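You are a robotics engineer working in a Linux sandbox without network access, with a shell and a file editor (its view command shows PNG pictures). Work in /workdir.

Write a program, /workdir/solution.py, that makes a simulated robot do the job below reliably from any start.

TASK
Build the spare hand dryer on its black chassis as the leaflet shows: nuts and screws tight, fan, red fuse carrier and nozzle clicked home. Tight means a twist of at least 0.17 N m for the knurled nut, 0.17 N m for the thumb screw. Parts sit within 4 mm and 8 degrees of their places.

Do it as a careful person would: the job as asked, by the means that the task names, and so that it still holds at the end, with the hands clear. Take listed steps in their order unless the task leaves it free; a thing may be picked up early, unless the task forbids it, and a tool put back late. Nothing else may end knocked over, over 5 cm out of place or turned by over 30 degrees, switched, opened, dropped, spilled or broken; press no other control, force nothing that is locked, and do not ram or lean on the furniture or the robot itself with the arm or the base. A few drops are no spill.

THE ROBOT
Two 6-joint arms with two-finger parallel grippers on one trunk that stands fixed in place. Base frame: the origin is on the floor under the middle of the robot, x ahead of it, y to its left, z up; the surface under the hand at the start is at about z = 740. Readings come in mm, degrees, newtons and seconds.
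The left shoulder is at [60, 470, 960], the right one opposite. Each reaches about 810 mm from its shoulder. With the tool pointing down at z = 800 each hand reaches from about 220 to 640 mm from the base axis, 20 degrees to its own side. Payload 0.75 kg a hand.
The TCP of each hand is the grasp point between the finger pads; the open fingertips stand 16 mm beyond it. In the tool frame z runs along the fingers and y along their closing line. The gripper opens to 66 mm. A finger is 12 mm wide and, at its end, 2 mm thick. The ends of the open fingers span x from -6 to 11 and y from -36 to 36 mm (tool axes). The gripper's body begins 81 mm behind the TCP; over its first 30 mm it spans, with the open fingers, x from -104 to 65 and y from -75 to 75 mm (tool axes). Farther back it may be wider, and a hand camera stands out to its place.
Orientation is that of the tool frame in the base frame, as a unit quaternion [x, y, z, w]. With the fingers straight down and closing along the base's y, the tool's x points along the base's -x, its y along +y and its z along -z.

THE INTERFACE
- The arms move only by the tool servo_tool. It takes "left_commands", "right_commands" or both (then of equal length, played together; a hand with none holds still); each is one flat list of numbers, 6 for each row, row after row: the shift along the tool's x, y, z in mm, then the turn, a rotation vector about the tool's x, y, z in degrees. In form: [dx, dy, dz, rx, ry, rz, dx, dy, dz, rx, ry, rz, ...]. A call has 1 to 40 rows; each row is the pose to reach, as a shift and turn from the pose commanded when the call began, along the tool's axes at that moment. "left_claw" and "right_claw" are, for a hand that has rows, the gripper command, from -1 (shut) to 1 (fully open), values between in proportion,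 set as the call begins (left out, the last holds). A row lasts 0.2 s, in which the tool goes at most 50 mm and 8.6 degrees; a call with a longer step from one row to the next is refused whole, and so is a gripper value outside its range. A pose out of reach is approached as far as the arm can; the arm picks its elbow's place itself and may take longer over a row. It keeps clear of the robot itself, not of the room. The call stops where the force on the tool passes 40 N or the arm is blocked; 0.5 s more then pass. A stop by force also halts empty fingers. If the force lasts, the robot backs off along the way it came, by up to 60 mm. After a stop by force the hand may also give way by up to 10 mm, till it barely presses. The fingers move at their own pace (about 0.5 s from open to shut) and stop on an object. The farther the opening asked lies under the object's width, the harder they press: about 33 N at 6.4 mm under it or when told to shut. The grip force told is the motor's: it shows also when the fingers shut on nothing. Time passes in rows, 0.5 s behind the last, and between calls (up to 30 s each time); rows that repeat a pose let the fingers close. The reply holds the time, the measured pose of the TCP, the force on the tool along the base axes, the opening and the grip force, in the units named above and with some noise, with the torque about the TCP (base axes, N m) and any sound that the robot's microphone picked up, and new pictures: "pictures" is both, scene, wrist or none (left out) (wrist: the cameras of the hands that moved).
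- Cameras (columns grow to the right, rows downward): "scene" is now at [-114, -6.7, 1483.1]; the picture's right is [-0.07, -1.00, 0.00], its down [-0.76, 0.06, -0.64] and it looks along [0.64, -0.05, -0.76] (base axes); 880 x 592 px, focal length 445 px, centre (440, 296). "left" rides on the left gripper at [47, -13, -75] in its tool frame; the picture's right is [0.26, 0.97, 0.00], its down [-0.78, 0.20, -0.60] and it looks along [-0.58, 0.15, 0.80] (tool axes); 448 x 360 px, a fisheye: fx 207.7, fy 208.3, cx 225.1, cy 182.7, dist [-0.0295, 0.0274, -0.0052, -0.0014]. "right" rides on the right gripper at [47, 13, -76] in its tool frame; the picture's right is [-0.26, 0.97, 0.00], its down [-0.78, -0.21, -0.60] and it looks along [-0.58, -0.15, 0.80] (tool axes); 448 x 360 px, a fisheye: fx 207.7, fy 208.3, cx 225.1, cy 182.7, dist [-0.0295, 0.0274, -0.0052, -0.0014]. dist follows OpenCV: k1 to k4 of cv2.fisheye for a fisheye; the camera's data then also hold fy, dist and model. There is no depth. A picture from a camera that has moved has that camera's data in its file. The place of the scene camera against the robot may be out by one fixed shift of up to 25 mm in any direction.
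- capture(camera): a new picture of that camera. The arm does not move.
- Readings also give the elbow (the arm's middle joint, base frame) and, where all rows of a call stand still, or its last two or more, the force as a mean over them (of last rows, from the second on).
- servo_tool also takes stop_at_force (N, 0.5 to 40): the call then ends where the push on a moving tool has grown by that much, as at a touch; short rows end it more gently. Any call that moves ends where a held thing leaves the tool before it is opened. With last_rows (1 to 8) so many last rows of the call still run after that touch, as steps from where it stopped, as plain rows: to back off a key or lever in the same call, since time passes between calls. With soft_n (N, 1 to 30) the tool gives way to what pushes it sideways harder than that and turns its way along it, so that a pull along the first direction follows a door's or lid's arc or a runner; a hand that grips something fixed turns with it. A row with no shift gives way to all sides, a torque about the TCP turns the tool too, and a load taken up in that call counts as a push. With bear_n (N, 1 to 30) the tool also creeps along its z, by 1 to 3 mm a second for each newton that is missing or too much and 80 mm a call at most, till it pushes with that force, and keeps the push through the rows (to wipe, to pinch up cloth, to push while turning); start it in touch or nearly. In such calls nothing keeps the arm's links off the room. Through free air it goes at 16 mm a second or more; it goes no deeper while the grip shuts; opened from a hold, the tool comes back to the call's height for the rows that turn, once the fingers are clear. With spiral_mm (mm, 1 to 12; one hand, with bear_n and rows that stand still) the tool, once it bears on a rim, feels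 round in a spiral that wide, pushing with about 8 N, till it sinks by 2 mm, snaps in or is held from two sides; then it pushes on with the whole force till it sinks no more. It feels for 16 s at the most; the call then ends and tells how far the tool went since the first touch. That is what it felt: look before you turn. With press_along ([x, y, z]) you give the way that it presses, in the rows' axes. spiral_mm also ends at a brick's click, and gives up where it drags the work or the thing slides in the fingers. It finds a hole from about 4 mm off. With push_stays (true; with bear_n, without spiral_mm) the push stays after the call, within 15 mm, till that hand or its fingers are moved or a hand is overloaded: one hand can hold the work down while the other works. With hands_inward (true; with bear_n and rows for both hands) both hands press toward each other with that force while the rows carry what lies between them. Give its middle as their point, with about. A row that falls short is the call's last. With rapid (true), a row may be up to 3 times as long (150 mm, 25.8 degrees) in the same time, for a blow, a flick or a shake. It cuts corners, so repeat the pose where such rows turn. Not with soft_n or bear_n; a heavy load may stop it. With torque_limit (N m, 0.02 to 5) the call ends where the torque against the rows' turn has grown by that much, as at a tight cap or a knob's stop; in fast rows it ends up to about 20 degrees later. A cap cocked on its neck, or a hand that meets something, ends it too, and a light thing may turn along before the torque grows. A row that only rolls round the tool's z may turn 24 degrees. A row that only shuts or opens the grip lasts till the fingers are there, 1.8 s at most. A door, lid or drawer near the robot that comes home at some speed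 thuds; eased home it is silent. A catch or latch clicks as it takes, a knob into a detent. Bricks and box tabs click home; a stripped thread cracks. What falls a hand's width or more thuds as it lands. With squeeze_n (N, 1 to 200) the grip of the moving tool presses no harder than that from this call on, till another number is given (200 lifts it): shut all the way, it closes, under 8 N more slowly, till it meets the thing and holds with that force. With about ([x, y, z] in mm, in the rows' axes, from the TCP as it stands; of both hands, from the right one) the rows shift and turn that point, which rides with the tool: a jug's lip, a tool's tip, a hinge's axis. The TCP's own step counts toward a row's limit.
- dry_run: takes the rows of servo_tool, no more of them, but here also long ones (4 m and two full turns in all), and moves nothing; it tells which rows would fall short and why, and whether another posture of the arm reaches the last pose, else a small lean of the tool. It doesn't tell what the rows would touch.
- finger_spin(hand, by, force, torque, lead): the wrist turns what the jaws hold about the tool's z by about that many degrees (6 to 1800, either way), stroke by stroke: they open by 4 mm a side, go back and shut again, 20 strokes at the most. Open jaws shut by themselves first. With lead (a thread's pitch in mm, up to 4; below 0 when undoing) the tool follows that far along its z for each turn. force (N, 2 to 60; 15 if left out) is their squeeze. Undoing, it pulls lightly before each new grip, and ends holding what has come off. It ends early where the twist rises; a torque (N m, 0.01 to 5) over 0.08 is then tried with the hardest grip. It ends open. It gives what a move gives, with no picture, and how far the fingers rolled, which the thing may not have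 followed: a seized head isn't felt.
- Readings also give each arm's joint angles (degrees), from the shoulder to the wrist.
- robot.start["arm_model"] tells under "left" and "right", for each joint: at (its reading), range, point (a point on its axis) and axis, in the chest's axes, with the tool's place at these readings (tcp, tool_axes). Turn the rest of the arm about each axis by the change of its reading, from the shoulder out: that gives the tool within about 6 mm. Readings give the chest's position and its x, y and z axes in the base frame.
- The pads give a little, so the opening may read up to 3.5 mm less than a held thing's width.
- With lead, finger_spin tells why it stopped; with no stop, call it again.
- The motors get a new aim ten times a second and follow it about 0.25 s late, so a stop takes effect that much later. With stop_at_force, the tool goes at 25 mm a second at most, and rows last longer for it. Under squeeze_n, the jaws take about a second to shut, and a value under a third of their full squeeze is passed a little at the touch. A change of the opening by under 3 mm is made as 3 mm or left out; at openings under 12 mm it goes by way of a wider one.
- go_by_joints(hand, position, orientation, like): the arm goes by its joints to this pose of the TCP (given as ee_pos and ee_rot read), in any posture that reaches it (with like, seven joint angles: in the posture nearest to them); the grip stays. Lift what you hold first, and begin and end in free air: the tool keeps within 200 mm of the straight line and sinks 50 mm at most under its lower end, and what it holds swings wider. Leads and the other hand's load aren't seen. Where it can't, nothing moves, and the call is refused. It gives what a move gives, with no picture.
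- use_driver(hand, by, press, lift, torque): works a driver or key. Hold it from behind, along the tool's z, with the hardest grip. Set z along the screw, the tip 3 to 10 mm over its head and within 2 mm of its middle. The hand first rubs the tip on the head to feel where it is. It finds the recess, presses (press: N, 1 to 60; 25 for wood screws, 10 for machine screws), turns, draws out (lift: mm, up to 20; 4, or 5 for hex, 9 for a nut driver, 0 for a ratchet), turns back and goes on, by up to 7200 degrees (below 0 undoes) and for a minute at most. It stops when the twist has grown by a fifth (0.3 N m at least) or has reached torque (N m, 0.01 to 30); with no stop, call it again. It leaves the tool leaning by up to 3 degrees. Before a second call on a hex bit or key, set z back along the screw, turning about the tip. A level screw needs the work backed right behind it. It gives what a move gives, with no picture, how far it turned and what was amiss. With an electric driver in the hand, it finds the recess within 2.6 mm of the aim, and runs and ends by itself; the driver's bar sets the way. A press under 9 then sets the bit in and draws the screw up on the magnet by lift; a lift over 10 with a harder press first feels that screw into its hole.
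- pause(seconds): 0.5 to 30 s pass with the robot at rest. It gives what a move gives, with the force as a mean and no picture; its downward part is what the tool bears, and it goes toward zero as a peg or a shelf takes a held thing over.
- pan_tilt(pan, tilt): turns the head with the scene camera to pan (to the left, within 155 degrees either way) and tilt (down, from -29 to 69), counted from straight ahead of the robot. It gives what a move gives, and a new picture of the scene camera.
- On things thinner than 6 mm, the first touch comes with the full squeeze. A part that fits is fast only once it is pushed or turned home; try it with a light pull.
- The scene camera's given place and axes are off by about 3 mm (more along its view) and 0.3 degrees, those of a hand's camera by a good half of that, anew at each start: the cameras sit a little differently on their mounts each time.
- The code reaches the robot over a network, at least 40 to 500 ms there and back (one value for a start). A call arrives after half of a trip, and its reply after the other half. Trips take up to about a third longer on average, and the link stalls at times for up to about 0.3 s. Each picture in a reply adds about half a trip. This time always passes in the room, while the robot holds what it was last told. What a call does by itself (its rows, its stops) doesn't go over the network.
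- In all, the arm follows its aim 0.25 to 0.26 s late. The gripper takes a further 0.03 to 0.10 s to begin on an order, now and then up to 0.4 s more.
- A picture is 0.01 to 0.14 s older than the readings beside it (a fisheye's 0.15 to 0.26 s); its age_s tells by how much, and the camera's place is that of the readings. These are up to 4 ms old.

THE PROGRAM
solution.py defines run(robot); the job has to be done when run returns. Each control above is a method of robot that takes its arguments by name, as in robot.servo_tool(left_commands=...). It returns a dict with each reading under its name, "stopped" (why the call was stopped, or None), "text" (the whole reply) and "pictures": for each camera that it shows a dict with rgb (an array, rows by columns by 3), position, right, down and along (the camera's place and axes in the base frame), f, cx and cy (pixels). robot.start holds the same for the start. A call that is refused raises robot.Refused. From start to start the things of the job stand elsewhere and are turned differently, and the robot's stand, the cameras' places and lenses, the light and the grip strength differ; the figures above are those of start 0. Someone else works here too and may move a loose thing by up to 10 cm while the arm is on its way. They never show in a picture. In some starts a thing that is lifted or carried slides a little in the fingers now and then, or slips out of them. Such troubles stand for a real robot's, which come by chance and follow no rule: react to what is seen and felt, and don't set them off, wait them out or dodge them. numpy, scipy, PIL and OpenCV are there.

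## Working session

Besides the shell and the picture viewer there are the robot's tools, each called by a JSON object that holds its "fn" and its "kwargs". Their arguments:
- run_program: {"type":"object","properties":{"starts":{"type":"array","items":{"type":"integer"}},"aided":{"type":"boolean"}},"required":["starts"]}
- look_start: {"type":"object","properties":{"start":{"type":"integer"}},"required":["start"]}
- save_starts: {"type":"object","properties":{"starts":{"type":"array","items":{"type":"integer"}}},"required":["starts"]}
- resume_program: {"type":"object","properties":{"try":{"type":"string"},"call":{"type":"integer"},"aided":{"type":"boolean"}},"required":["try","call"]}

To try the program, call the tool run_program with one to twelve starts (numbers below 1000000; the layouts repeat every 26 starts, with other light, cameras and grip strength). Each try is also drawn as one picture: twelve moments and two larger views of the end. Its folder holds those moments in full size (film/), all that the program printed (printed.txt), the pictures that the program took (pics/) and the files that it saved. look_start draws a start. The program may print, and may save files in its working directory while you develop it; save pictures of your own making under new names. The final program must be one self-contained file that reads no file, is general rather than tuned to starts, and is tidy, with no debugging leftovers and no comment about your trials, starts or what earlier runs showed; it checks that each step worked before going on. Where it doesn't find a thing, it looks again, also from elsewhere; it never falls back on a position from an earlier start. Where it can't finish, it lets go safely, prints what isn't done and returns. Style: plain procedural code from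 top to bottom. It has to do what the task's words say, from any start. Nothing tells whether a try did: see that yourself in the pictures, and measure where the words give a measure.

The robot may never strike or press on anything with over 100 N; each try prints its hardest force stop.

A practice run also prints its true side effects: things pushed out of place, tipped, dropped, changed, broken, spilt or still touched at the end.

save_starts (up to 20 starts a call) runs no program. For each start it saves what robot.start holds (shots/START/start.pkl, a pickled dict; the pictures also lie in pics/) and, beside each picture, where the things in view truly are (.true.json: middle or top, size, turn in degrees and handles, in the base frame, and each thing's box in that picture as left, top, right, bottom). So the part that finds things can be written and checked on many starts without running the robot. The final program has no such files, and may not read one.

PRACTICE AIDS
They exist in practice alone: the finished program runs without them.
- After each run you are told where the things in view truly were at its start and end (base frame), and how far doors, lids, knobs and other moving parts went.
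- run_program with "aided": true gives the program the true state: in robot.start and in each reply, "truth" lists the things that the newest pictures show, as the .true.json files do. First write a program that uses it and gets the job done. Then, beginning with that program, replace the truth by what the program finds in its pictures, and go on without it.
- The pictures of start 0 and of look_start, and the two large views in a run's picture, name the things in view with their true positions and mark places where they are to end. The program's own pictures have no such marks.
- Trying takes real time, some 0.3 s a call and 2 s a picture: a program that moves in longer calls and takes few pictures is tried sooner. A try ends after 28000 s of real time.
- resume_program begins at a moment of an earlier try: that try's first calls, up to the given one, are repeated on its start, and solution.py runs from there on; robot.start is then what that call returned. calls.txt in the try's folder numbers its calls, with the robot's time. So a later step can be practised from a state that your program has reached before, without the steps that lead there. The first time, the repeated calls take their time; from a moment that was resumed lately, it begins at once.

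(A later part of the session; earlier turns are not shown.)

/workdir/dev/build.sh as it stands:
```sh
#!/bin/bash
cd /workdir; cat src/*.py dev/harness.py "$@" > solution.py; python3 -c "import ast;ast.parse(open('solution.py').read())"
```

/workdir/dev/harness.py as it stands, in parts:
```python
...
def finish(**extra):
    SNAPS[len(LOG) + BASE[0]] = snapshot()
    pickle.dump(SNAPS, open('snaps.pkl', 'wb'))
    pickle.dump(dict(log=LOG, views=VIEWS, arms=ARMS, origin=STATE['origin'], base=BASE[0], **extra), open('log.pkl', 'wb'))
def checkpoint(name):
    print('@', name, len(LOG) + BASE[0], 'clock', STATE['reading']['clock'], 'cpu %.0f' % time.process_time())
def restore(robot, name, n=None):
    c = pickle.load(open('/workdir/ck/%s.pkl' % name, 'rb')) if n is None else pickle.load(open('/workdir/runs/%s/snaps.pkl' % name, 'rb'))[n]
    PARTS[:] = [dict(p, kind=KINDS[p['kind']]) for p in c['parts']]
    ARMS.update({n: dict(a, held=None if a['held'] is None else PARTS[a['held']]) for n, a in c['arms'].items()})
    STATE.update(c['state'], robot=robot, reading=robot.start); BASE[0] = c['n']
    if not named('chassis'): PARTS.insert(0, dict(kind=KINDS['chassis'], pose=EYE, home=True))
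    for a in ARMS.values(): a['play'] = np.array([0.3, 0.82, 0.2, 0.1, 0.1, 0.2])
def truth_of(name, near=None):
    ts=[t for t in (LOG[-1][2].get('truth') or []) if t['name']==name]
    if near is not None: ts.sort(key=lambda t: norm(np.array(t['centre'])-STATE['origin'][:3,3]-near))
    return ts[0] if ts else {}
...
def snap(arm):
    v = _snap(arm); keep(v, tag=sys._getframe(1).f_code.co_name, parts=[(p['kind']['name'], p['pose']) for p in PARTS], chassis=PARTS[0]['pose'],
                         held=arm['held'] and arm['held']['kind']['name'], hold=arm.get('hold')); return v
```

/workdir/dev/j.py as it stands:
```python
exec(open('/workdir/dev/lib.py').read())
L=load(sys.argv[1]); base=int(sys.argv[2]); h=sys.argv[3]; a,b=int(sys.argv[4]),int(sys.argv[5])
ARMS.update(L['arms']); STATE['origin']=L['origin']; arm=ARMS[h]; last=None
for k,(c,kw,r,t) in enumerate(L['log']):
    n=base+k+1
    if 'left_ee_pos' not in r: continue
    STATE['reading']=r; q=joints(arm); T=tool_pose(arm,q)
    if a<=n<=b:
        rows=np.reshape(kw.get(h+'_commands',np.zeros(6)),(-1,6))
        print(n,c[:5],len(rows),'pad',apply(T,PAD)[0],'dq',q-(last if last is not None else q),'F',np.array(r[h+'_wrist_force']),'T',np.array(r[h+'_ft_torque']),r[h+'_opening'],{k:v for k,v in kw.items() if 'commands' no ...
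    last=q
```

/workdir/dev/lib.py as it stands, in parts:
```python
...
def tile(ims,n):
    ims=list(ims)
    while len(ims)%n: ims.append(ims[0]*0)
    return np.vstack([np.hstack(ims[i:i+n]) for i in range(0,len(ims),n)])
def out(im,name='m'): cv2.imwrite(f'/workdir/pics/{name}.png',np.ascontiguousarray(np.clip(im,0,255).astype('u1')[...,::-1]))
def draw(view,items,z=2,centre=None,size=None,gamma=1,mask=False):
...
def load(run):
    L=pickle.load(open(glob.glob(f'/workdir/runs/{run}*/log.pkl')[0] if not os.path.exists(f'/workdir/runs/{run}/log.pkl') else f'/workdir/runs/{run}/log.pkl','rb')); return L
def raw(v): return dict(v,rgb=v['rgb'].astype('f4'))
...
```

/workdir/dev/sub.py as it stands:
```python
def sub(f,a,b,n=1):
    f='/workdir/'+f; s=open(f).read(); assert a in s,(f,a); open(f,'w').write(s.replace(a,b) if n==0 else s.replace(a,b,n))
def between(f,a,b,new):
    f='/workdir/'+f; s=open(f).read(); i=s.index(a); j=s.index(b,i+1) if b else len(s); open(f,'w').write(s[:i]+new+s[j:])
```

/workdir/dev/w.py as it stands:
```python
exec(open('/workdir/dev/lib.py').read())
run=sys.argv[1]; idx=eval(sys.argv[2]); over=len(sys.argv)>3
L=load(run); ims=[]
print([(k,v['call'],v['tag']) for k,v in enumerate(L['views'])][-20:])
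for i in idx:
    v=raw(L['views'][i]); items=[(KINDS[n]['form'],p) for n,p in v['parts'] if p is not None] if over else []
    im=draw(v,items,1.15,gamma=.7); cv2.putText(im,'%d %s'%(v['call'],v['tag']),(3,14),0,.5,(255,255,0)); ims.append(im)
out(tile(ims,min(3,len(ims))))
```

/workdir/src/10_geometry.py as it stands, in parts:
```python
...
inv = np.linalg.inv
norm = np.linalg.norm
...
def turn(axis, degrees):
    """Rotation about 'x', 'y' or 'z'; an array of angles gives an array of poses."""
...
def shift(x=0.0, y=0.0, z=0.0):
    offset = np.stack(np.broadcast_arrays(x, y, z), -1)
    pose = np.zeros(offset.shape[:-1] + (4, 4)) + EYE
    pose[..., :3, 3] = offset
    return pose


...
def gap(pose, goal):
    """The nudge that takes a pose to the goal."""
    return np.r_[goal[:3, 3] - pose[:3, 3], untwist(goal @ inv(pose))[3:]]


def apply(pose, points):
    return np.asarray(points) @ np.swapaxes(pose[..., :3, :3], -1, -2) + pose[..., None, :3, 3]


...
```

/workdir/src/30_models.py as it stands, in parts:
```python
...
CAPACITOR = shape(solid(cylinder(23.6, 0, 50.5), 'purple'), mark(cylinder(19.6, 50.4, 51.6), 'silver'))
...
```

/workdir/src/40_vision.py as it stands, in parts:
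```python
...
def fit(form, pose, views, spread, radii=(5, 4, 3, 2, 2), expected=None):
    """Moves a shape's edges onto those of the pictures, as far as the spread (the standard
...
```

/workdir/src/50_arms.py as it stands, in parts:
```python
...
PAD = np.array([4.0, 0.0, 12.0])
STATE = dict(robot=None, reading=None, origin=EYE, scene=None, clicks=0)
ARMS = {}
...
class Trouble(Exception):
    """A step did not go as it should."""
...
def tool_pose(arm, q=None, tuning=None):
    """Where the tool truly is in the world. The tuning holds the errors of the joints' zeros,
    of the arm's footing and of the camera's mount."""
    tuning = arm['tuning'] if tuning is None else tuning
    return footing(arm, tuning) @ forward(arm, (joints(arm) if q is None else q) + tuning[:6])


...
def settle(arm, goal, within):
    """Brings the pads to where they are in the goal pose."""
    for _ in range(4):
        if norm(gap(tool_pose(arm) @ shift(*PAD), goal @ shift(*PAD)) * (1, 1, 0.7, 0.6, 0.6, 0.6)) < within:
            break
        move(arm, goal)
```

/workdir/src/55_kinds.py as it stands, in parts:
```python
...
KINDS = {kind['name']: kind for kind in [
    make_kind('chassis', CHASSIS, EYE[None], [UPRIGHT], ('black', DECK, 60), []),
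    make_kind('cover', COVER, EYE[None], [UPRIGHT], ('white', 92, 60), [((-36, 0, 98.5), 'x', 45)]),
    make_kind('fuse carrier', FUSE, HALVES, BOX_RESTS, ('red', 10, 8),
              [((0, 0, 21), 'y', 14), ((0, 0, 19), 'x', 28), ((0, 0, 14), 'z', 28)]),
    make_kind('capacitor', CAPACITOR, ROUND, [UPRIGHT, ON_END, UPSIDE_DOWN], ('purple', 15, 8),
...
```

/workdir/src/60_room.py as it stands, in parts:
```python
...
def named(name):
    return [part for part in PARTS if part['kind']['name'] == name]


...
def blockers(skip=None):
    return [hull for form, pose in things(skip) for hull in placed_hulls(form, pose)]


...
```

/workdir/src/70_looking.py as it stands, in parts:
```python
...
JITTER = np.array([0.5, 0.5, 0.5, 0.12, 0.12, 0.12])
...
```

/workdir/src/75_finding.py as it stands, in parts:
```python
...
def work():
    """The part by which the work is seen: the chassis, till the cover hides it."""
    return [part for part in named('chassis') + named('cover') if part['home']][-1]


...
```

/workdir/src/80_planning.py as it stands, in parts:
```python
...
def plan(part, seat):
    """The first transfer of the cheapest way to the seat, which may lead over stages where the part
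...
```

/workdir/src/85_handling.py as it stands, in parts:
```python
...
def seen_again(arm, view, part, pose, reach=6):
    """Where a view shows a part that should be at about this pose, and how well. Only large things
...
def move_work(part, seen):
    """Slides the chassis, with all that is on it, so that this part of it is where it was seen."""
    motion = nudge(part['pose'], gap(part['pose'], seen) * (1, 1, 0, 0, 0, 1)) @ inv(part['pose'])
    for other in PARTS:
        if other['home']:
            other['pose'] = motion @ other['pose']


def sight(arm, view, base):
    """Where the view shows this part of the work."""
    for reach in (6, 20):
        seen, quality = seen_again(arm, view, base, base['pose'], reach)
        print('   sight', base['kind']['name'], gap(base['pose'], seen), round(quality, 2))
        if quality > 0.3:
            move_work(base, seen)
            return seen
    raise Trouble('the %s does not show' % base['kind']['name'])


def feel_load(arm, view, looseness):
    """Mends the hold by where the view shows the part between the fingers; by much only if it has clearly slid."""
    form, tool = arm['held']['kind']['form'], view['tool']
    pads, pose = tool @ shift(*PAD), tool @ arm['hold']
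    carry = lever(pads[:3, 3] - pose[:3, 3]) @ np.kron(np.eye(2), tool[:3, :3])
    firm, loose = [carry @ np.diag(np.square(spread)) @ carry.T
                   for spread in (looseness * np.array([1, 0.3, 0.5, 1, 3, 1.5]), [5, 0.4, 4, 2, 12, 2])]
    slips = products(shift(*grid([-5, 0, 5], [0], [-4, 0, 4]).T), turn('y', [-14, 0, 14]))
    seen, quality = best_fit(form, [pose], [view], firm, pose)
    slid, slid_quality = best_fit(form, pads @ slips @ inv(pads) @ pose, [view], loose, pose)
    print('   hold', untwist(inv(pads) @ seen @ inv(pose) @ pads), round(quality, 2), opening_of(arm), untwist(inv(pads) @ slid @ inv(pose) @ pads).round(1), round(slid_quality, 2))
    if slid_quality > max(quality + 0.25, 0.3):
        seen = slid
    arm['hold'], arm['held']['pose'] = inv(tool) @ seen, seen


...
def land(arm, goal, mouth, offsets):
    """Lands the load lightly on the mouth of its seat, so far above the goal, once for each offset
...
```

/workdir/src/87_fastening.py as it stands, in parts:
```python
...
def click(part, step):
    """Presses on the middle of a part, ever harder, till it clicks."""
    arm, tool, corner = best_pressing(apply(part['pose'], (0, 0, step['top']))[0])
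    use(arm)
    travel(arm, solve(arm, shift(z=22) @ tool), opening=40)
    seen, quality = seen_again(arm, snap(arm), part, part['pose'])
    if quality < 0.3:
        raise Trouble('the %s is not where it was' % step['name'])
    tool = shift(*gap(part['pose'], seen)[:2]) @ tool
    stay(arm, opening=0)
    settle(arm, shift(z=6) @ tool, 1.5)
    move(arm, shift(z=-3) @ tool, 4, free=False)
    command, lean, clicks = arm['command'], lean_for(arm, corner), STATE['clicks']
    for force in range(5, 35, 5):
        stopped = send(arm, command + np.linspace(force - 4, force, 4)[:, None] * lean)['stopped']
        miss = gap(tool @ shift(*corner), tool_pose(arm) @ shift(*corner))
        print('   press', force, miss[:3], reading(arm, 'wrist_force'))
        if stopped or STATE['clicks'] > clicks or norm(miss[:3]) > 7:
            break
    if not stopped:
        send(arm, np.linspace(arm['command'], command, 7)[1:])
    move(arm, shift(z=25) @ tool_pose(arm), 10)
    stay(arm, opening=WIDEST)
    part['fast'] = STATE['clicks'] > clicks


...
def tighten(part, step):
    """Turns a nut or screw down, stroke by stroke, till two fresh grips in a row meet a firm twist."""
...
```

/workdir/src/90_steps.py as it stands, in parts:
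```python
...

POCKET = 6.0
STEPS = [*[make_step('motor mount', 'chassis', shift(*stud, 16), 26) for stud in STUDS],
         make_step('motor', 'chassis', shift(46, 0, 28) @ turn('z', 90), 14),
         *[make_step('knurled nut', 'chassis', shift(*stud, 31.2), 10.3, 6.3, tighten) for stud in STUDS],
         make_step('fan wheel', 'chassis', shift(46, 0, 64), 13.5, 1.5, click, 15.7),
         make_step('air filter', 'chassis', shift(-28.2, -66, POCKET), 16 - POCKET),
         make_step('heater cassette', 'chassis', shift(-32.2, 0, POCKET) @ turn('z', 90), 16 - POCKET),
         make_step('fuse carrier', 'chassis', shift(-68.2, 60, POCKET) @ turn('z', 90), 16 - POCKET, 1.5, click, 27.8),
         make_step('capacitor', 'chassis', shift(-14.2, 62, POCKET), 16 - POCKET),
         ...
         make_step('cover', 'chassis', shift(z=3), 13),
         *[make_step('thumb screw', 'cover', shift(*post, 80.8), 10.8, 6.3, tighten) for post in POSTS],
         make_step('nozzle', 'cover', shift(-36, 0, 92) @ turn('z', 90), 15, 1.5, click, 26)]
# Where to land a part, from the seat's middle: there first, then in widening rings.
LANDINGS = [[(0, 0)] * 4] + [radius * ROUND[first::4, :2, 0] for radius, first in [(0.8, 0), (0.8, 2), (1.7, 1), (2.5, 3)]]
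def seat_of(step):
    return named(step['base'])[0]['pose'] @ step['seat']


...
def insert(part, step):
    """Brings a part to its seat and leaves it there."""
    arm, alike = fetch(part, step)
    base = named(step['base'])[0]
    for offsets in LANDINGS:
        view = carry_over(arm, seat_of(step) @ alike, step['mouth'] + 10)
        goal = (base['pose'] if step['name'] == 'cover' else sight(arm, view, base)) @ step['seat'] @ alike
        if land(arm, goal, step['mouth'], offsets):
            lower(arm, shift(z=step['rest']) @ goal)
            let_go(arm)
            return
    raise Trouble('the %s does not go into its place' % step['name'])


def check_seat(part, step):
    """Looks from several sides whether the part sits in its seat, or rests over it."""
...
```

```bash
cd /workdir; python3 dev/w.py 033 "[-7,-6,-5,-4,-3,-2]" 1; grep -n -A12 "^capacitor" runs/033_start0/printed.txt | cut -c1-200; python3 dev/j.py 033 275 right 484 496
```

```text
[(33, 424, 'pick'), (34, 427, 'carry_over'), (35, 434, 'run'), (36, 436, 'look'), (37, 438, 'look'), (38, 441, 'pick'), (39, 447, 'pick'), (40, 450, 'carry_over'), (41, 458, 'pick'), (42, 464, 'pick'), (43, 467, 'carry_over'), (44, 474, 'run'), (45, 476, 'look'), (46, 478, 'look'), (47, 480, 'pick'), (48, 487, 'pick'), (49, 490, 'carry_over'), (50, 496, 'run'), (51, 498, 'look'), (52, 500, 'look')]
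78:capacitor
79-  plan 27 left True 30.0
80-   seen [-0.29 -0.53  0.01  0.01 -0.01  0.01] 1.55
81-   at [ 0.32  0.04 -0.09 -0.18 -0.01 -0.08]
82-   hold [ 0.44 -0.1   0.02 -0.2  -0.31 -0.22] 2.21 22.4 [ 0.5 -0.1 -0.4 -0.8 -1.4 -0.5] 2.15
83-   hold [-0.03 -0.01  0.   -0.02  0.14 -0.02] 2.44 22.4 [ 1.1 -0.3 -4.4 -1.3 -0.9 -0.2] 2.85
84-   sight chassis [-0.46 -0.41 -0.05 -0.06  0.25 -0.07] 1.39
85-   land [-0.12  0.55  1.67 -0.28 -0.12 -0.21] 10.8
86-   land [-1.41  2.7  -7.39  0.36  0.46  0.23] 4.9
87-   lowered [-0.05 -0.49  2.25 -0.22  0.03 -0.22] [-1.   2.1  6.4]
88-{'name': 'capacitor', 'centre': [507.0, -9.0, 779.0], 'size': [24.0, 24.0, 52.0], 'yaw': 51.0, 'tilt': 0, 'foot_top_z': [753.0, 805.0]}
89-@ in 434 clock 1119.5 cpu 16
90-   sight chassis [-0.06 -0.39  0.19  0.02  0.1  -0.05] 1.01
484 servo 4 pad [  18.88 -361.89   97.5 ] dq [ 0.01 -0.12 -0.22  0.    0.2   0.1 ] F [ 0.3 -0.1 -5.1] T [-0.1  -0.13  0.07] 58.9 {} 
485 servo 1 pad [  20.33 -363.14   97.62] dq [-0.15  0.02 -0.11 -0.02 -0.22  0.  ] F [ 4.4 -0.1 -0.2] T [-0.15 -0.16  0.12] 45.1 {'squeeze_n': 200, 'right_claw': -1.0} 
486 servo 5 pad [  16.62 -362.53  111.72] dq [ 0.07 -1.08 -0.77  0.03  2.71  0.2 ] F [ 4.8  0.  -9.3] T [-0.11 -0.17  0.08] 45.1 {} 
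487 servo 2 pad [  16.83 -362.43  112.11] dq [ 0.01 -0.03 -0.03  0.   -0.01  0.  ] F [ 4.6  0.6 -9. ] T [-0.14 -0.17  0.07] 45.1 {'pictures': 'wrist'} 
488 servo 36 pad [-39.59   3.38 204.02] dq [ 38.15   7.02 -30.67   4.98   7.01 116.1 ] F [1.9 2.1 1.3] T [-0.14  0.13 -0.02] 45.1 {} 
489 servo 11 pad [-31.99  -3.87 126.73] dq [ -0.91   0.23  14.44  -0.   -15.38  -2.1 ] F [0.1 0.5 0.3] T [-0.15  0.19 -0.04] 45.1 {} 
490 servo 2 pad [-32.19  -3.88 126.33] dq [ 0.01  0.02  0.04  0.01 -0.01  0.  ] F [ 0.9 -0.4  0.6] T [-0.17  0.19 -0.11] 45.1 {'pictures': 'wrist'} 
491 servo 11 pad [-35.89  -3.88 106.33] dq [ 0.16  1.08  1.83  0.32 -2.06 -0.9 ] F [-6.4 -6.1 -1.9] T [0.01 0.01 0.01] 45.1 {} 
492 servo 5 pad [-35.62  -2.67 101.94] dq [ 0.05  0.52 -0.1   0.08 -0.41  0.  ] F [-11.8 -10.    0.2] T [-0.11  0.22  0.04] 45.1 {} 
493 servo 4 pad [-35.51  -2.46 101.84] dq [ 0.01  0.05 -0.07 -0.    0.01  0.  ] F [6.7 6.  4. ] T [-0.29  0.33  0.04] 45.1 {} 
494 servo 1 pad [-35.83  -2.97 100.15] dq [-0.01  0.    0.32  0.   -0.27  0.  ] F [-0.7 -1.2  0.6] T [-0.01 -0.05 -0.1 ] 59.2 {'squeeze_n': 200, 'right_claw': 0.7878787878787878} 
495 servo 6 pad [-35.74  -4.29 126.51] dq [ 0.   -1.55 -2.29 -0.5   3.84  0.3 ] F [ 2.   0.2 -5. ] T [ 0.14 -0.09  0.09] 59.2 {} 
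496 servo 2 pad [-35.53  -4.37 127.2 ] dq [-0.02 -0.07  0.01 -0.01 -0.01  0.  ] F [ 1.   1.2 -4.8] T [ 0.12 -0.07  0.02] 59.2 {'pictures': 'wrist'} 
```

View /workdir/pics/m.png

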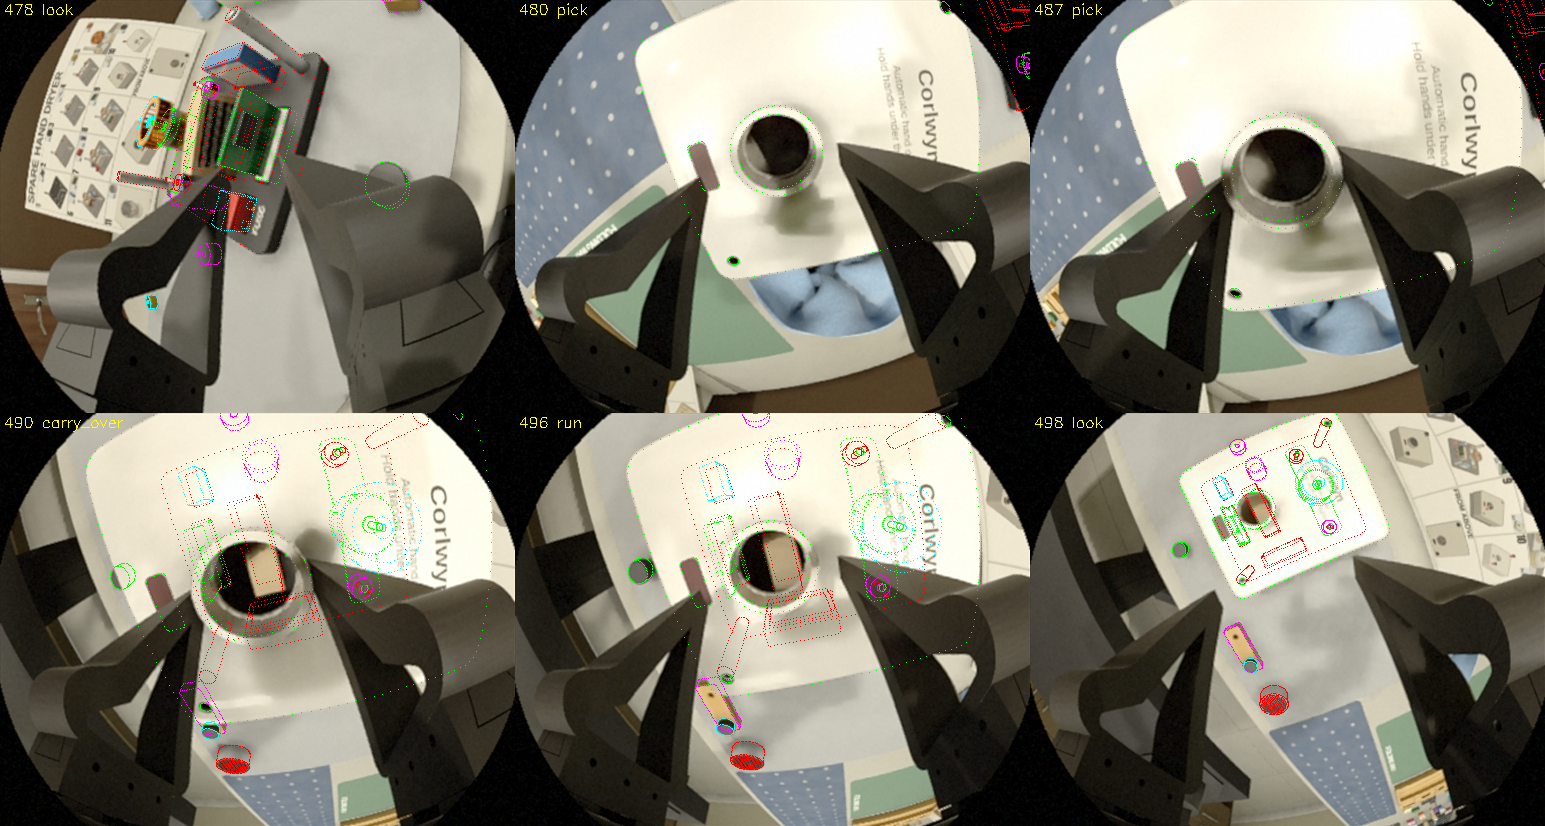

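```bash
cd /workdir; cat > dev/t7.py <<'EOF'
exec(open('/workdir/dev/lib.py').read())
L=load('033'); ims=[]
for i in (33,34):
    v=raw(L['views'][i]); c=apply(v['tool'],PAD+(0,0,8))[0]
    ims+=[draw(v,[],3.5,c,(500,480),.7),draw(v,[(CAPACITOR,v['tool']@v['hold'])],3.5,c,(500,480),.7)]
v=raw(L['views'][50]); ims.append(draw(v,[],10,(-86,-69,94),(500,480),1))
v=raw(L['views'][52]); ims.append(draw(v,[],10,(-86,-69,94),(500,480),1))
out(tile(ims,3))
EOF
python3 dev/t7.py
```

```text
(no output)
```

View /workdir/pics/m.png

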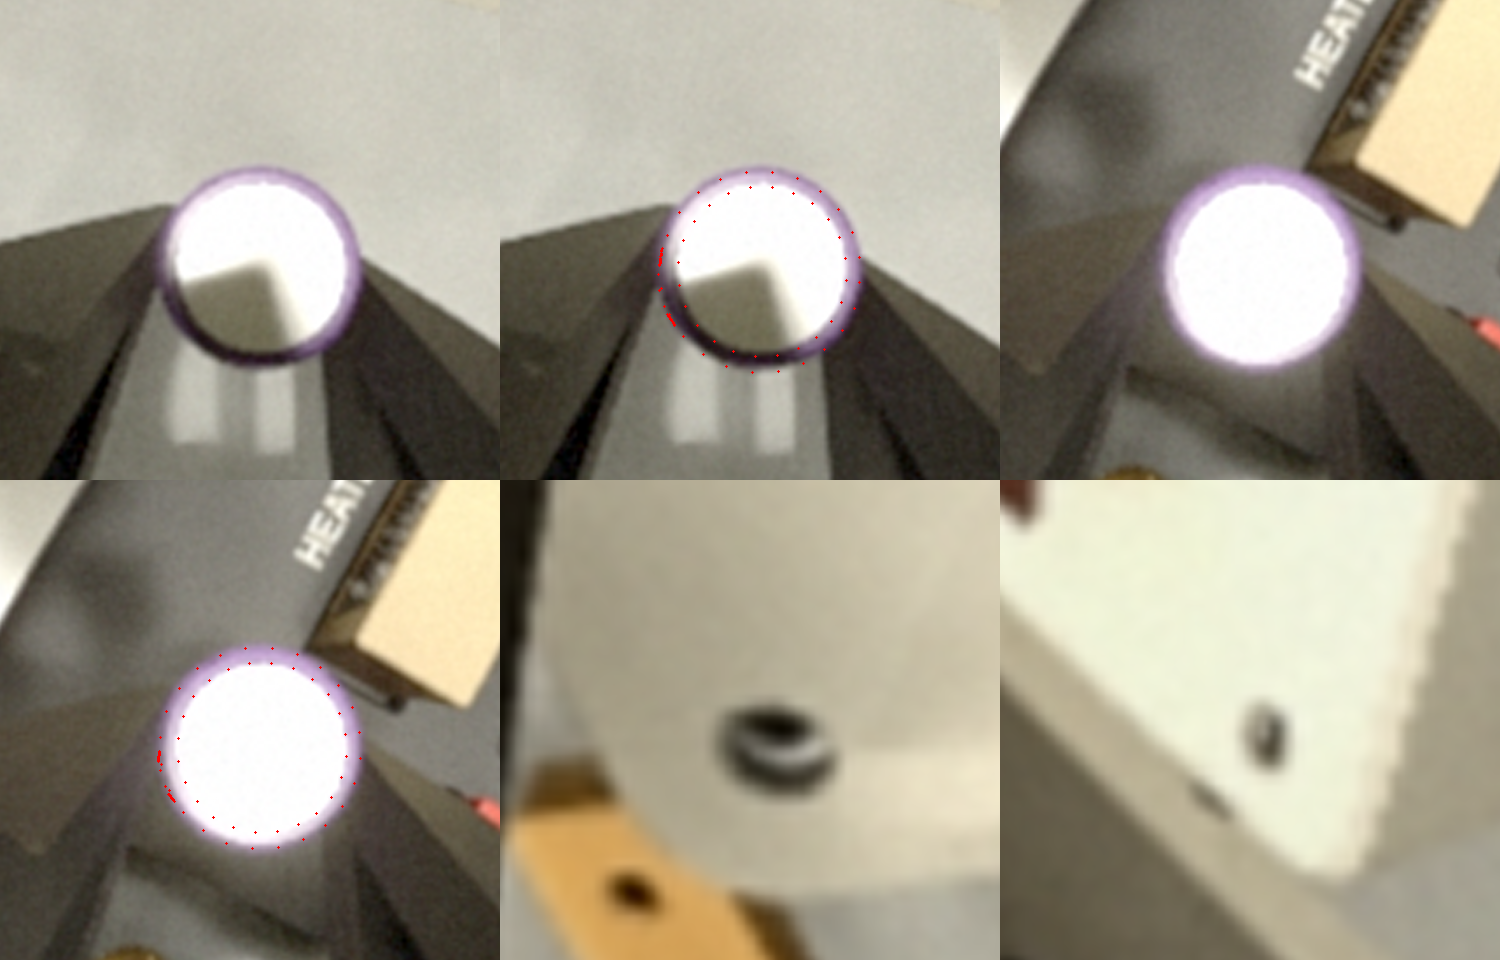

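```bash
cd /workdir; python3 - <<'EOF'
exec(open('/workdir/dev/sub.py').read())
sub('src/85_handling.py',"if slid_quality > max(quality + 0.25, 0.3):","if slid_quality > max(1.25 * quality + 0.2, 0.3):")
sub('src/90_steps.py',"POCKET = 6.0\n","")
sub('src/90_steps.py',"shift(-68.2, 60, POCKET) @ turn('z', 90), 16 - POCKET, 1.5,","shift(-68.2, 60, 5) @ turn('z', 90), 11, 7,")
sub('src/90_steps.py',"16 - POCKET","12",0)
sub('src/90_steps.py',"POCKET","4",0)
sub('src/90_steps.py',"80.8), 10.8, 6.3, tighten)","80.8), 8.2, 5, tighten)")
sub('src/90_steps.py',"""        if land(arm, goal, step['mouth'], offsets):""","""        settle(arm, shift(z=step['mouth'] + 8) @ goal @ inv(arm['hold']), 2.0)
        if land(arm, goal, step['mouth'], offsets):""")
sub('src/87_fastening.py',"""    for force in range(5, 35, 5):
        stopped""","""    for force in range(5, 35, 5):
        clicked = STATE['clicks'] > clicks
        stopped""")
sub('src/87_fastening.py',"if stopped or STATE['clicks'] > clicks or norm(miss[:3]) > 7:","if stopped or clicked or norm(miss[:2]) > 6 or miss[2] < -step['rest'] - 5:")
sub('src/87_fastening.py',"ever harder, till it clicks.","ever harder, till it clicks, and then once more.")
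EOF
cat > dev/x9.py <<'EOF'
def run(robot):
    try:
        restore(robot,'033_start0',500); LANDINGS[3:]=[]
        for step in [STEPS[14],STEPS[13],STEPS[12]]:
            part=min([p for p in named(step['name']) if not p['home']],key=lambda p:plan(p,seat_of(step))[0]); print(step['name'])
            insert(part,step); snap(min(ARMS.values(),key=lambda a:tool_pose(a)[2,3])); print(truth_of(step['name'],seat_of(step)[:3,3])); checkpoint('in')
            try: check_seat(part,step)
            except Trouble as t: print(t); part['home']=True
            if step['fasten']==click: step['fasten'](part,step); print(part['fast']); snap(min(ARMS.values(),key=lambda a:tool_pose(a)[2,3])); print(truth_of(step['name']))
            checkpoint('done')
    except Exception: traceback.print_exc(file=sys.stdout)
    finish()
EOF
dev/build.sh dev/x9.py
```

```text
(no output)
```

{"fn": "resume_program", "kwargs": {"try": "033_start0", "call": 500, "aided": true}}

```text
start 0: the program ran to its end; ended at 1489 s after 96 calls; force stops 0; side effects: dryer screw is still touched; picture: runs/034_start0/film.png
truly, at the start (base frame, mm): motor middle [508.0, 186.0, 774.0], turned -6.0 degrees; dryer cover middle [547.0, -397.0, 802.0], turned -13.0 degrees; heater cassette middle [395.0, 118.0, 777.0], turned -90.0 degrees; sensor board middle [463.0, 356.0, 746.0], turned 15.0 degrees; air filter middle [317.0, 250.0, 777.0], turned -29.0 degrees; capacitor middle [500.0, 246.0, 775.0], turned -152.0 degrees; motor mount middle [328.0, -167.0, 755.0], turned -133.0 degrees; motor mount middle [337.0, 8.0, 755.0], turned 116.0 degrees; fan wheel middle [575.0, 94.0, 758.0], turned 167.0 degrees; fuse carrier middle [646.0, 109.0, 756.0], turned 141.0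 degrees; nozzle middle [360.0, -375.0, 762.0], turned -90.0 degrees; knurled nut middle [627.0, 201.0, 756.0], turned -52.0 degrees; thumb screw middle [348.0, -59.0, 760.0], turned -27.0 degrees; knurled nut middle [497.0, 47.0, 756.0], turned -100.0 degrees; thumb screw middle [360.0, -283.0, 764.0], turned 90.0 degrees; grey work board middle [485.0, -70.0, 751.0], turned -90.0 degrees
truly, at the end (base frame, mm): motor middle [564.0, -70.0, 802.0], turned -90.0 degrees; dryer cover middle [518.0, -71.0, 807.0], turned -90.0 degrees; heater cassette middle [487.0, -71.0, 781.0], turned -89.0 degrees; sensor board middle [442.0, -71.0, 781.0], turned -89.0 degrees; air filter middle [490.0, -137.0, 781.0], turned -90.0 degrees; capacitor middle [504.0, -10.0, 779.0], turned 52.0 degrees; motor mount middle [564.0, -13.0, 771.0], turned 8.0 degrees; fan wheel middle [564.0, -70.0, 823.0], turned 123.0 degrees; nozzle middle [482.0, -71.0, 857.0], turned 90.0 degrees; knurled nut middle [627.0, 201.0, 756.0], turned -52.0 degrees; thumb screw middle [601.0, 3.0, 858.0], turned -1.0 degrees; knurled nut middle [497.0, 47.0, 756.0], turned -100.0 degrees; thumb screw middle [433.0, -141.0, 851.0], turned 145.0 degrees; dryer chassis middle [518.0, -71.0, 795.0], turned -90.0 degrees; grey work board middle [485.0, -70.0, 751.0], turned -90.0 degrees; hand dryer leaflet middle [815.0, -84.0, 873.0], turned -86.0 degrees
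.0, 'tilt': 0, 'foot_top_z': [844.0, 870.0]}
@ done 549 clock 1382.2 cpu 5
thumb screw
  plan 1 right True 1.0
   seen [-0.01  0.15  0.01 -0.01  0.01 -0.09] 1.11
   at [-0.14 -0.34  1.49  0.15  0.36 -0.23]
   hold [ 0.06  0.    0.11 -0.05 -0.39  0.02] 1.43 22.4 [-0.6  0.   0.6 -0.1  7.2  0. ] 1.61
   hold [-0.07 -0.01  0.03 -0.01  0.23 -0.  ] 1.62 22.4 [-0.5 -0.1  0.9  0.   1.6  0. ] 1.7
   sight cover [-0.76  0.7   0.27  0.03 -0.03  0.27] 1.0
   land [ 0.64  0.85 -0.62  0.4  -0.39 -0.02] 10.5
   land [ 1.06 -2.52 -1.76  0.18 -0.1  -0.16] 11.8
   land [ 0.01  1.69  2.14  0.52 -0.51  0.2 ] 14.4
   land [ 0.1  -1.54 -1.92  0.02  0.07 -0.09] 12.4
   hold [1.4  0.01 0.15 0.01 0.13 0.  ] 1.62 22.4 [ 1.5 -0.1 -0.1 -0.   6.   0. ] 1.76
   sight cover [-2.64 -0.6   0.03  0.03 -0.04  0.1 ] 0.81
   land [-0.23 -1.38 -1.83 -0.27  0.31 -0.14] 10.9
   land [ 0.94  0.57 -0.96  0.19 -0.23 -0.06] 13.1
   land [-0.34  1.84 -0.94  0.21 -0.09  0.26] 9.7
   land [ 0.27 -0.57 -2.13  0.12 -0.13 -0.02] 10.4
   lowered [ 0.11 -0.45  1.19  0.14 -0.01 -0.07] [-7.8 -8.8  5. ]
{'name': 'thumb screw', 'centre': [433.0, -141.0, 851.0], 'size': [24.0, 24.0, 23.0], 'yaw': 145.0, 'tilt': 0, 'foot_top_z': [840.0, 863.0]}
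@ in 578 clock 1450.3 cpu 7
   sight cover [-0.5   0.61  0.01  0.02 -0.06 -0.36] 1.41
   sight cover [ 0.03  0.1   0.03 -0.14 -0.25  0.16] 0.51
   seat [ 0.15 -1.26  7.62 -1.45 -1.06 -0.09] 1.14 2.8 1.8
@ done 582 clock 1458.8 cpu 7
thumb screw
  plan 104 right True 40.0
   seen [ 0.02  0.15  0.01 -0.   -0.05 -0.06] 1.35
   at [ 0.95 -0.32  0.2   0.23 -0.2  -0.22]
   hold [-0.35 -0.05 -0.21  0.02 -1.59 -0.08] 1.53 22.4 [ 0.1  0.  -1.   0.1 -1.3 -0.1] 1.53
   hold [ 0.13 -0.01 -0.    0.01  0.34 -0.02] 1.41 22.4 [ 0.5  0.1 -0.6  0.2  0.7 -0.1] 1.39
   sight cover [ 3.19 -2.4   0.5  -0.36  0.02  0.62] -0.2
   sight cover [ 4.04 -2.43  0.09 -0.24  0.1   0.99] -0.22
Traceback (most recent call last):
  File "solution.py", line 1746, in run
    insert(part,step); snap(min(ARMS.values(),key=lambda a:tool_pose(a)[2,3])); print(truth_of(step['name'],seat_of(step)[:3,3])); checkpoint('in')
    ~~~~~~^^^^^^^^^^^
  File "solution.py", line 1667, in insert
    goal = (base['pose'] if step['name'] == 'cover' else sight(arm, view, base)) @ step['seat'] @ alike
                                                         ~~~~~^^^^^^^^^^^^^^^^^
  File "solution.py", line 1356, in sight
    raise Trouble('the %s does not show' % base['kind']['name'])
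<run_path>.Trouble: the cover does not show
```

```bash
cd /workdir; grep -v "  at \|   seen" runs/034_start0/printed.txt | cut -c1-170 | head -50
```

```text
nozzle
  plan 10 right True 9.0
   hold [-0.38  0.1  -0.09  0.25 -2.28  0.63] 0.55 51.2 [-0.4  0.1 -0.1  0.3 -2.6  0.7] 0.56
   hold [-0.04 -0.01  0.04  0.04  0.11 -0.23] 0.31 51.2 [-1.4  0.1  5.  -0.1 -0.3 -0.1] 0.31
   sight cover [ 0.35 -0.26 -0.14 -0.04  0.    0.02] 1.82
   land [ 0.67  0.64 -2.52  0.54 -0.49  0.08] 2.1
   lowered [ 0.81  0.97  4.76  0.6  -0.36  0.14] [-10.7  -9.8   5.2]
{'name': 'nozzle', 'centre': [485.0, -71.0, 863.0], 'size': [54.0, 54.0, 26.0], 'yaw': 90.0, 'tilt': 2, 'foot_top_z': [849.0, 877.0]}
@ in 527 clock 1335.2 cpu 4
   sight cover [ 1.71  0.75 -0.6  -0.12 -0.17  0.04] 1.46
   sight cover [-0.1  -0.33  1.08 -0.25 -0.3  -0.18] 1.4
   seat [-0.53  0.9   5.84  1.25 -1.81  0.92] 0.61 4.5 2.4
   sight cover [-0.6   1.02  0.35 -0.14  0.02  0.98] 1.12
   seat [ 0.09  0.28  5.74  0.51 -1.85 -0.34] 0.6 4.3 1.9
   sight cover [ 0.96 -0.92  0.62 -0.3  -0.36 -1.  ] 1.09
   seat [-0.72  0.47  5.73  0.53 -2.07  0.64] 0.52 4.4 2.2
the nozzle does not sit in its place
   press 5 [ 0.22  2.   -1.39] [-2.1 -2.1  7. ]
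   press 10 [ 0.57  2.08 -1.99] [ 4.7  5.1 15.3]
#544 heard: snap
   press 15 [-0.19  1.52 -5.43] [ 5.5  5.4 15.8]
   press 20 [ 0.38  1.72 -6.61] [-4.4 -5.2 15.5]
True
{'name': 'nozzle', 'centre': [485.0, -71.0, 857.0], 'size': [54.0, 54.0, 26.0], 'yaw': 90.0, 'tilt': 0, 'foot_top_z': [844.0, 870.0]}
@ done 549 clock 1382.2 cpu 5
thumb screw
  plan 1 right True 1.0
   hold [ 0.06  0.    0.11 -0.05 -0.39  0.02] 1.43 22.4 [-0.6  0.   0.6 -0.1  7.2  0. ] 1.61
   hold [-0.07 -0.01  0.03 -0.01  0.23 -0.  ] 1.62 22.4 [-0.5 -0.1  0.9  0.   1.6  0. ] 1.7
   sight cover [-0.76  0.7   0.27  0.03 -0.03  0.27] 1.0
   land [ 0.64  0.85 -0.62  0.4  -0.39 -0.02] 10.5
   land [ 1.06 -2.52 -1.76  0.18 -0.1  -0.16] 11.8
   land [ 0.01  1.69  2.14  0.52 -0.51  0.2 ] 14.4
   land [ 0.1  -1.54 -1.92  0.02  0.07 -0.09] 12.4
   hold [1.4  0.01 0.15 0.01 0.13 0.  ] 1.62 22.4 [ 1.5 -0.1 -0.1 -0.   6.   0. ] 1.76
   sight cover [-2.64 -0.6   0.03  0.03 -0.04  0.1 ] 0.81
   land [-0.23 -1.38 -1.83 -0.27  0.31 -0.14] 10.9
   land [ 0.94  0.57 -0.96  0.19 -0.23 -0.06] 13.1
   land [-0.34  1.84 -0.94  0.21 -0.09  0.26] 9.7
   land [ 0.27 -0.57 -2.13  0.12 -0.13 -0.02] 10.4
   lowered [ 0.11 -0.45  1.19  0.14 -0.01 -0.07] [-7.8 -8.8  5. ]
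{'name': 'thumb screw', 'centre': [433.0, -141.0, 851.0], 'size': [24.0, 24.0, 23.0], 'yaw': 145.0, 'tilt': 0, 'foot_top_z': [840.0, 863.0]}
@ in 578 clock 1450.3 cpu 7
   sight cover [-0.5   0.61  0.01  0.02 -0.06 -0.36] 1.41
   sight cover [ 0.03  0.1   0.03 -0.14 -0.25  0.16] 0.51
   seat [ 0.15 -1.26  7.62 -1.45 -1.06 -0.09] 1.14 2.8 1.8
@ done 582 clock 1458.8 cpu 7
thumb screw
  plan 104 right True 40.0
   hold [-0.35 -0.05 -0.21  0.02 -1.59 -0.08] 1.53 22.4 [ 0.1  0.  -1.   0.1 -1.3 -0.1] 1.53
```

```bash
cd /workdir; cat > dev/w2.py <<'EOF'
exec(open('/workdir/dev/lib.py').read())
run=sys.argv[1]; calls=eval(sys.argv[2]); names=sys.argv[3].split(',') if len(sys.argv)>3 else []; z=float(sys.argv[4]) if len(sys.argv)>4 else 1.15
L=load(run); ims=[]
if not calls: print([(v['call'],v['tag']) for v in L['views']]); sys.exit()
for v in [v for c in calls for v in L['views'] if v['call']==c]:
    v=raw(v); items=[(KINDS[n]['form'],p) for n,p in v['parts'] if p is not None and (n in names or 'all' in names)]
    im=draw(v,items,z,gamma=.8) if z<1.3 else draw(v,items,z,apply(v['tool'],PAD+(0,0,8))[0],(515,414),.8)
    cv2.putText(im,'%d %s'%(v['call'],v['tag']),(3,14),0,.5,(255,255,0)); ims.append(im)
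out(tile(ims,min(3,len(ims))))
EOF
python3 dev/w2.py 034 "[]"; python3 - <<'EOF'
import pickle,subprocess
L=pickle.load(open('/workdir/runs/034_start0/log.pkl','rb')); c=[v['call'] for v in L['views'] if v['tag']=='carry_over']; c+= [L['views'][1]['call'],578]
subprocess.run(['python3','/workdir/dev/w2.py','034',str(c),'cover,thumb screw,nozzle'])
EOF
```

```text
[(503, 'pick'), (513, 'pick'), (516, 'carry_over'), (527, 'run'), (529, 'look'), (531, 'look'), (533, 'look'), (535, 'look'), (537, 'click'), (549, 'run'), (551, 'pick'), (556, 'pick'), (559, 'carry_over'), (568, 'carry_over'), (578, 'run'), (580, 'look'), (582, 'look'), (584, 'pick'), (593, 'pick'), (596, 'carry_over')]
```

View /workdir/pics/m.png

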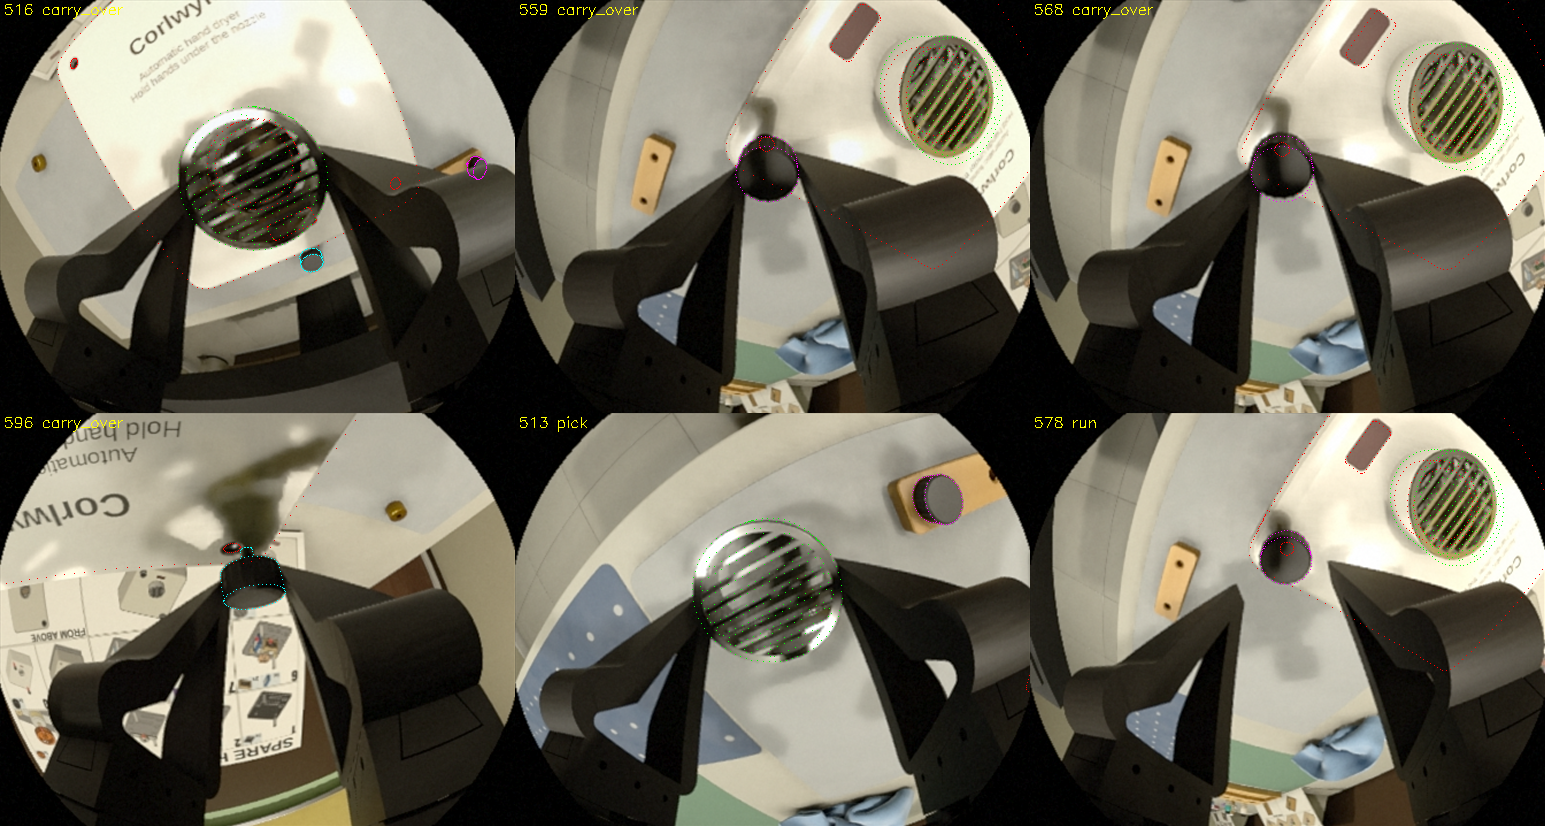

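```bash
cd /workdir; python3 - <<'EOF'
exec(open('/workdir/dev/sub.py').read())
between('src/85_handling.py',"def sight(","def feel_load",'''def sight(arm, view, base):
    """Where the view shows this part of the work."""
    for reach in (6, 20):
        seen, _ = seen_again(arm, view, base, base['pose'], reach)
        matched, length = fit(base['kind']['form'], seen, [dict(view, blockers=blockers(base))], JITTER, [2])[2:]
        print('   sight', base['kind']['name'], gap(base['pose'], seen), round(matched / length, 2), round(length))
        if matched > 0.35 * length:
            move_work(base, seen)
            return seen
    raise Trouble('the %s does not show' % base['kind']['name'])


''')
sub('src/87_fastening.py',"    part['fast'] = STATE['clicks'] > clicks\n","    if STATE['clicks'] > clicks:\n        part.update(pose=seat_of(step), fast=True)\n")
sub('src/90_steps.py',"turn('z', 90), 15, 1.5, click, 26)","turn('z', 90), 15, 5.5, click, 26)")
sub('src/90_steps.py',"80.8), 8.2, 5, tighten)","80.8), 10.8, 7.2, tighten)")
EOF
cat > dev/x9.py <<'EOF'
_stroke=stroke
def stroke(arm,*a):
    r=_stroke(arm,*a); return r
def run(robot):
    try:
        restore(robot,'034_start0',582); named('nozzle')[0]['pose']=seat_of(STEPS[14])
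        part=[p for p in named('thumb screw') if p['home']][0]
        tighten(part,STEPS[13])
    except Exception: traceback.print_exc(file=sys.stdout)
    finish()
_sight=sight
def sight(*a):
    t=truth_of('thumb screw',seat_of(STEPS[13])[:3,3]); print('   true',t.get('centre'),t.get('foot_top_z'),t.get('yaw'),t.get('tilt')); return _sight(*a)
EOF
dev/build.sh dev/x9.py
```

```text
(no output)
```

{"fn": "resume_program", "kwargs": {"try": "034_start0", "call": 582, "aided": true}}

```text
start 0: the program ran to its end; ended at 1701 s after 73 calls; force stops 1, the hardest at 40 N; side effects: dryer screw is still touched; picture: runs/035_start0/film.png
truly, at the start (base frame, mm): motor middle [508.0, 186.0, 774.0], turned -6.0 degrees; dryer cover middle [547.0, -397.0, 802.0], turned -13.0 degrees; heater cassette middle [395.0, 118.0, 777.0], turned -90.0 degrees; sensor board middle [463.0, 356.0, 746.0], turned 15.0 degrees; air filter middle [317.0, 250.0, 777.0], turned -29.0 degrees; capacitor middle [500.0, 246.0, 775.0], turned -152.0 degrees; motor mount middle [328.0, -167.0, 755.0], turned -133.0 degrees; motor mount middle [337.0, 8.0, 755.0], turned 116.0 degrees; fan wheel middle [575.0, 94.0, 758.0], turned 167.0 degrees; fuse carrier middle [646.0, 109.0, 756.0], turned 141.0 degrees; nozzle middle [360.0, -375.0, 762.0], turned -90.0 degrees; knurled nut middle [627.0, 201.0, 756.0], turned -52.0 degrees; thumb screw middle [348.0, -59.0, 760.0], turned -27.0 degrees; knurled nut middle [497.0, 47.0, 756.0], turned -100.0 degrees; thumb screw middle [360.0, -283.0, 764.0], turned 90.0 degrees; grey work board middle [485.0, -70.0, 751.0], turned -90.0 degrees
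truly, at the end (base frame, mm): dryer cover middle [536.0, -70.0, 806.0], turned -84.0 degrees; heater cassette middle [504.0, -73.0, 781.0], turned -84.0 degrees; capacitor middle [515.0, -11.0, 779.0], turned 58.0 degrees; nozzle middle [500.0, -74.0, 857.0], turned 96.0 degrees; knurled nut middle [627.0, 201.0, 756.0], turned -52.0 degrees; thumb screw middle [348.0, -59.0, 760.0], turned -27.0 degrees; knurled nut middle [497.0, 47.0, 756.0], turned -100.0 degrees; thumb screw middle [458.0, -148.0, 845.0], turned 141.0 degrees; grey work board middle [485.0, -70.0, 751.0], turned -90.0 degrees; dryer chassis middle [536.0, -71.0, 795.0], turned -84.0 degrees; hand dryer leaflet middle [815.0, -84.0, 873.0], turned -86.0 degrees; towel middle [747.0, -443.0, 764.0], its own corners [[850.0, -402.0, 743.0], [813.0, -509.0, 743.0], [671.0, -541.0, 769.0], [760.0, -343.0, 745.0]], 24% lying open
 -34.0 0
   sight cover [-0.11  0.09 -0.77 -0.23 -0.21  0.02] 0.76 400
   proud 6.2 [ 0.8  -1.31  6.19] 0.78
   stroke 37 0.16 1.4 22.4
   true [432.0, -141.0, 849.0] [838.0, 861.0] 146.0 0
   sight cover [ 0.33 -0.2  -0.72 -0.21 -0.21 -0.06] 0.78 401
   proud 5.7 [ 0.79 -1.3   5.72] 0.8
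   stroke 37 0.14 0.5 22.4
   true [432.0, -141.0, 849.0] [837.0, 860.0] -34.0 0
   sight cover [-0.11  0.01 -0.85 -0.25 -0.21 -0.01] 0.79 402
   proud 5.2 [ 0.87 -1.3   5.2 ] 0.76
   stroke 37 0.13 0.8 22.4
   true [432.0, -141.0, 848.0] [837.0, 860.0] 146.0 0
   sight cover [-0.03 -0.32 -0.77 -0.2  -0.21 -0.12] 0.76 400
   proud 4.7 [ 0.89 -1.33  4.62] 0.8
   stroke 37 0.14 0.6 22.4
   true [432.0, -141.0, 848.0] [836.0, 859.0] -34.0 0
   sight cover [ 0.2   0.19 -0.68 -0.21 -0.19  0.21] 0.78 405
   proud 4.2 [ 0.62 -1.16  4.14] 0.79
   stroke 37 0.13 0.9 22.4
   true [432.0, -141.0, 847.0] [836.0, 859.0] 147.0 0
   sight cover [-0.14 -0.2  -0.69 -0.19 -0.19 -0.14] 0.74 413
   proud 3.7 [ 0.88 -1.22  3.6 ] 0.76
   stroke 37 0.13 0.8 22.4
   true [432.0, -141.0, 847.0] [835.0, 858.0] -34.0 0
   sight cover [-0.2   0.18 -0.43 -0.17 -0.14  0.04] 0.75 415
   proud 3.1 [ 0.86 -1.15  3.09] 0.74
   stroke 37 0.1 0.6 22.4
   true [432.0, -141.0, 846.0] [835.0, 858.0] 146.0 0
   sight cover [ 0.08 -0.05 -0.51 -0.2  -0.15  0.05] 0.77 418
   proud 2.6 [ 0.7  -1.14  2.65] 0.76
   stroke 37 0.2 1.0 22.4
   true [432.0, -141.0, 846.0] [834.0, 857.0] -34.0 0
   sight cover [ 0.27  0.29 -0.64 -0.19 -0.18  0.22] 0.77 416
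   proud 2.1 [ 0.33 -1.17  2.19] 0.83
   stroke 37 0.32 0.5 22.4
   true [432.0, -141.0, 845.0] [834.0, 857.0] 147.0 0
   sight cover [ 0.2  -0.12 -0.65 -0.15 -0.18 -0.09] 0.8 401
   proud 1.7 [ 0.44 -1.11  1.81] 0.78
#647 stopped: stopped in row 22 (right hand): the held thing left the tool; the commanded pose is now the measured one
   stroke 37 -0.11 9.3 0.0
   true [437.0, -148.0, 845.0] [834.0, 857.0] 138.0 0
   sight cover [ 1.12 -3.18 -0.59 -0.09 -0.15  3.25] 0.73 500
   proud 1.2 [ 0.02 -0.77  2.01] 0.86
#651 stopped: stopped in row 4 (right hand): the force on the tool passed its limit at 40 N (the readings are from after the stop); the commanded pose is now the measured one
Traceback (most recent call last):
  File "solution.py", line 1750, in run
    tighten(part,STEPS[13])
    ~~~~~~~^^^^^^^^^^^^^^^^
  File "solution.py", line 1609, in tighten
    raise Trouble('the fingers missed the %s' % step['name'])
<run_path>.Trouble: the fingers missed the thumb screw
```

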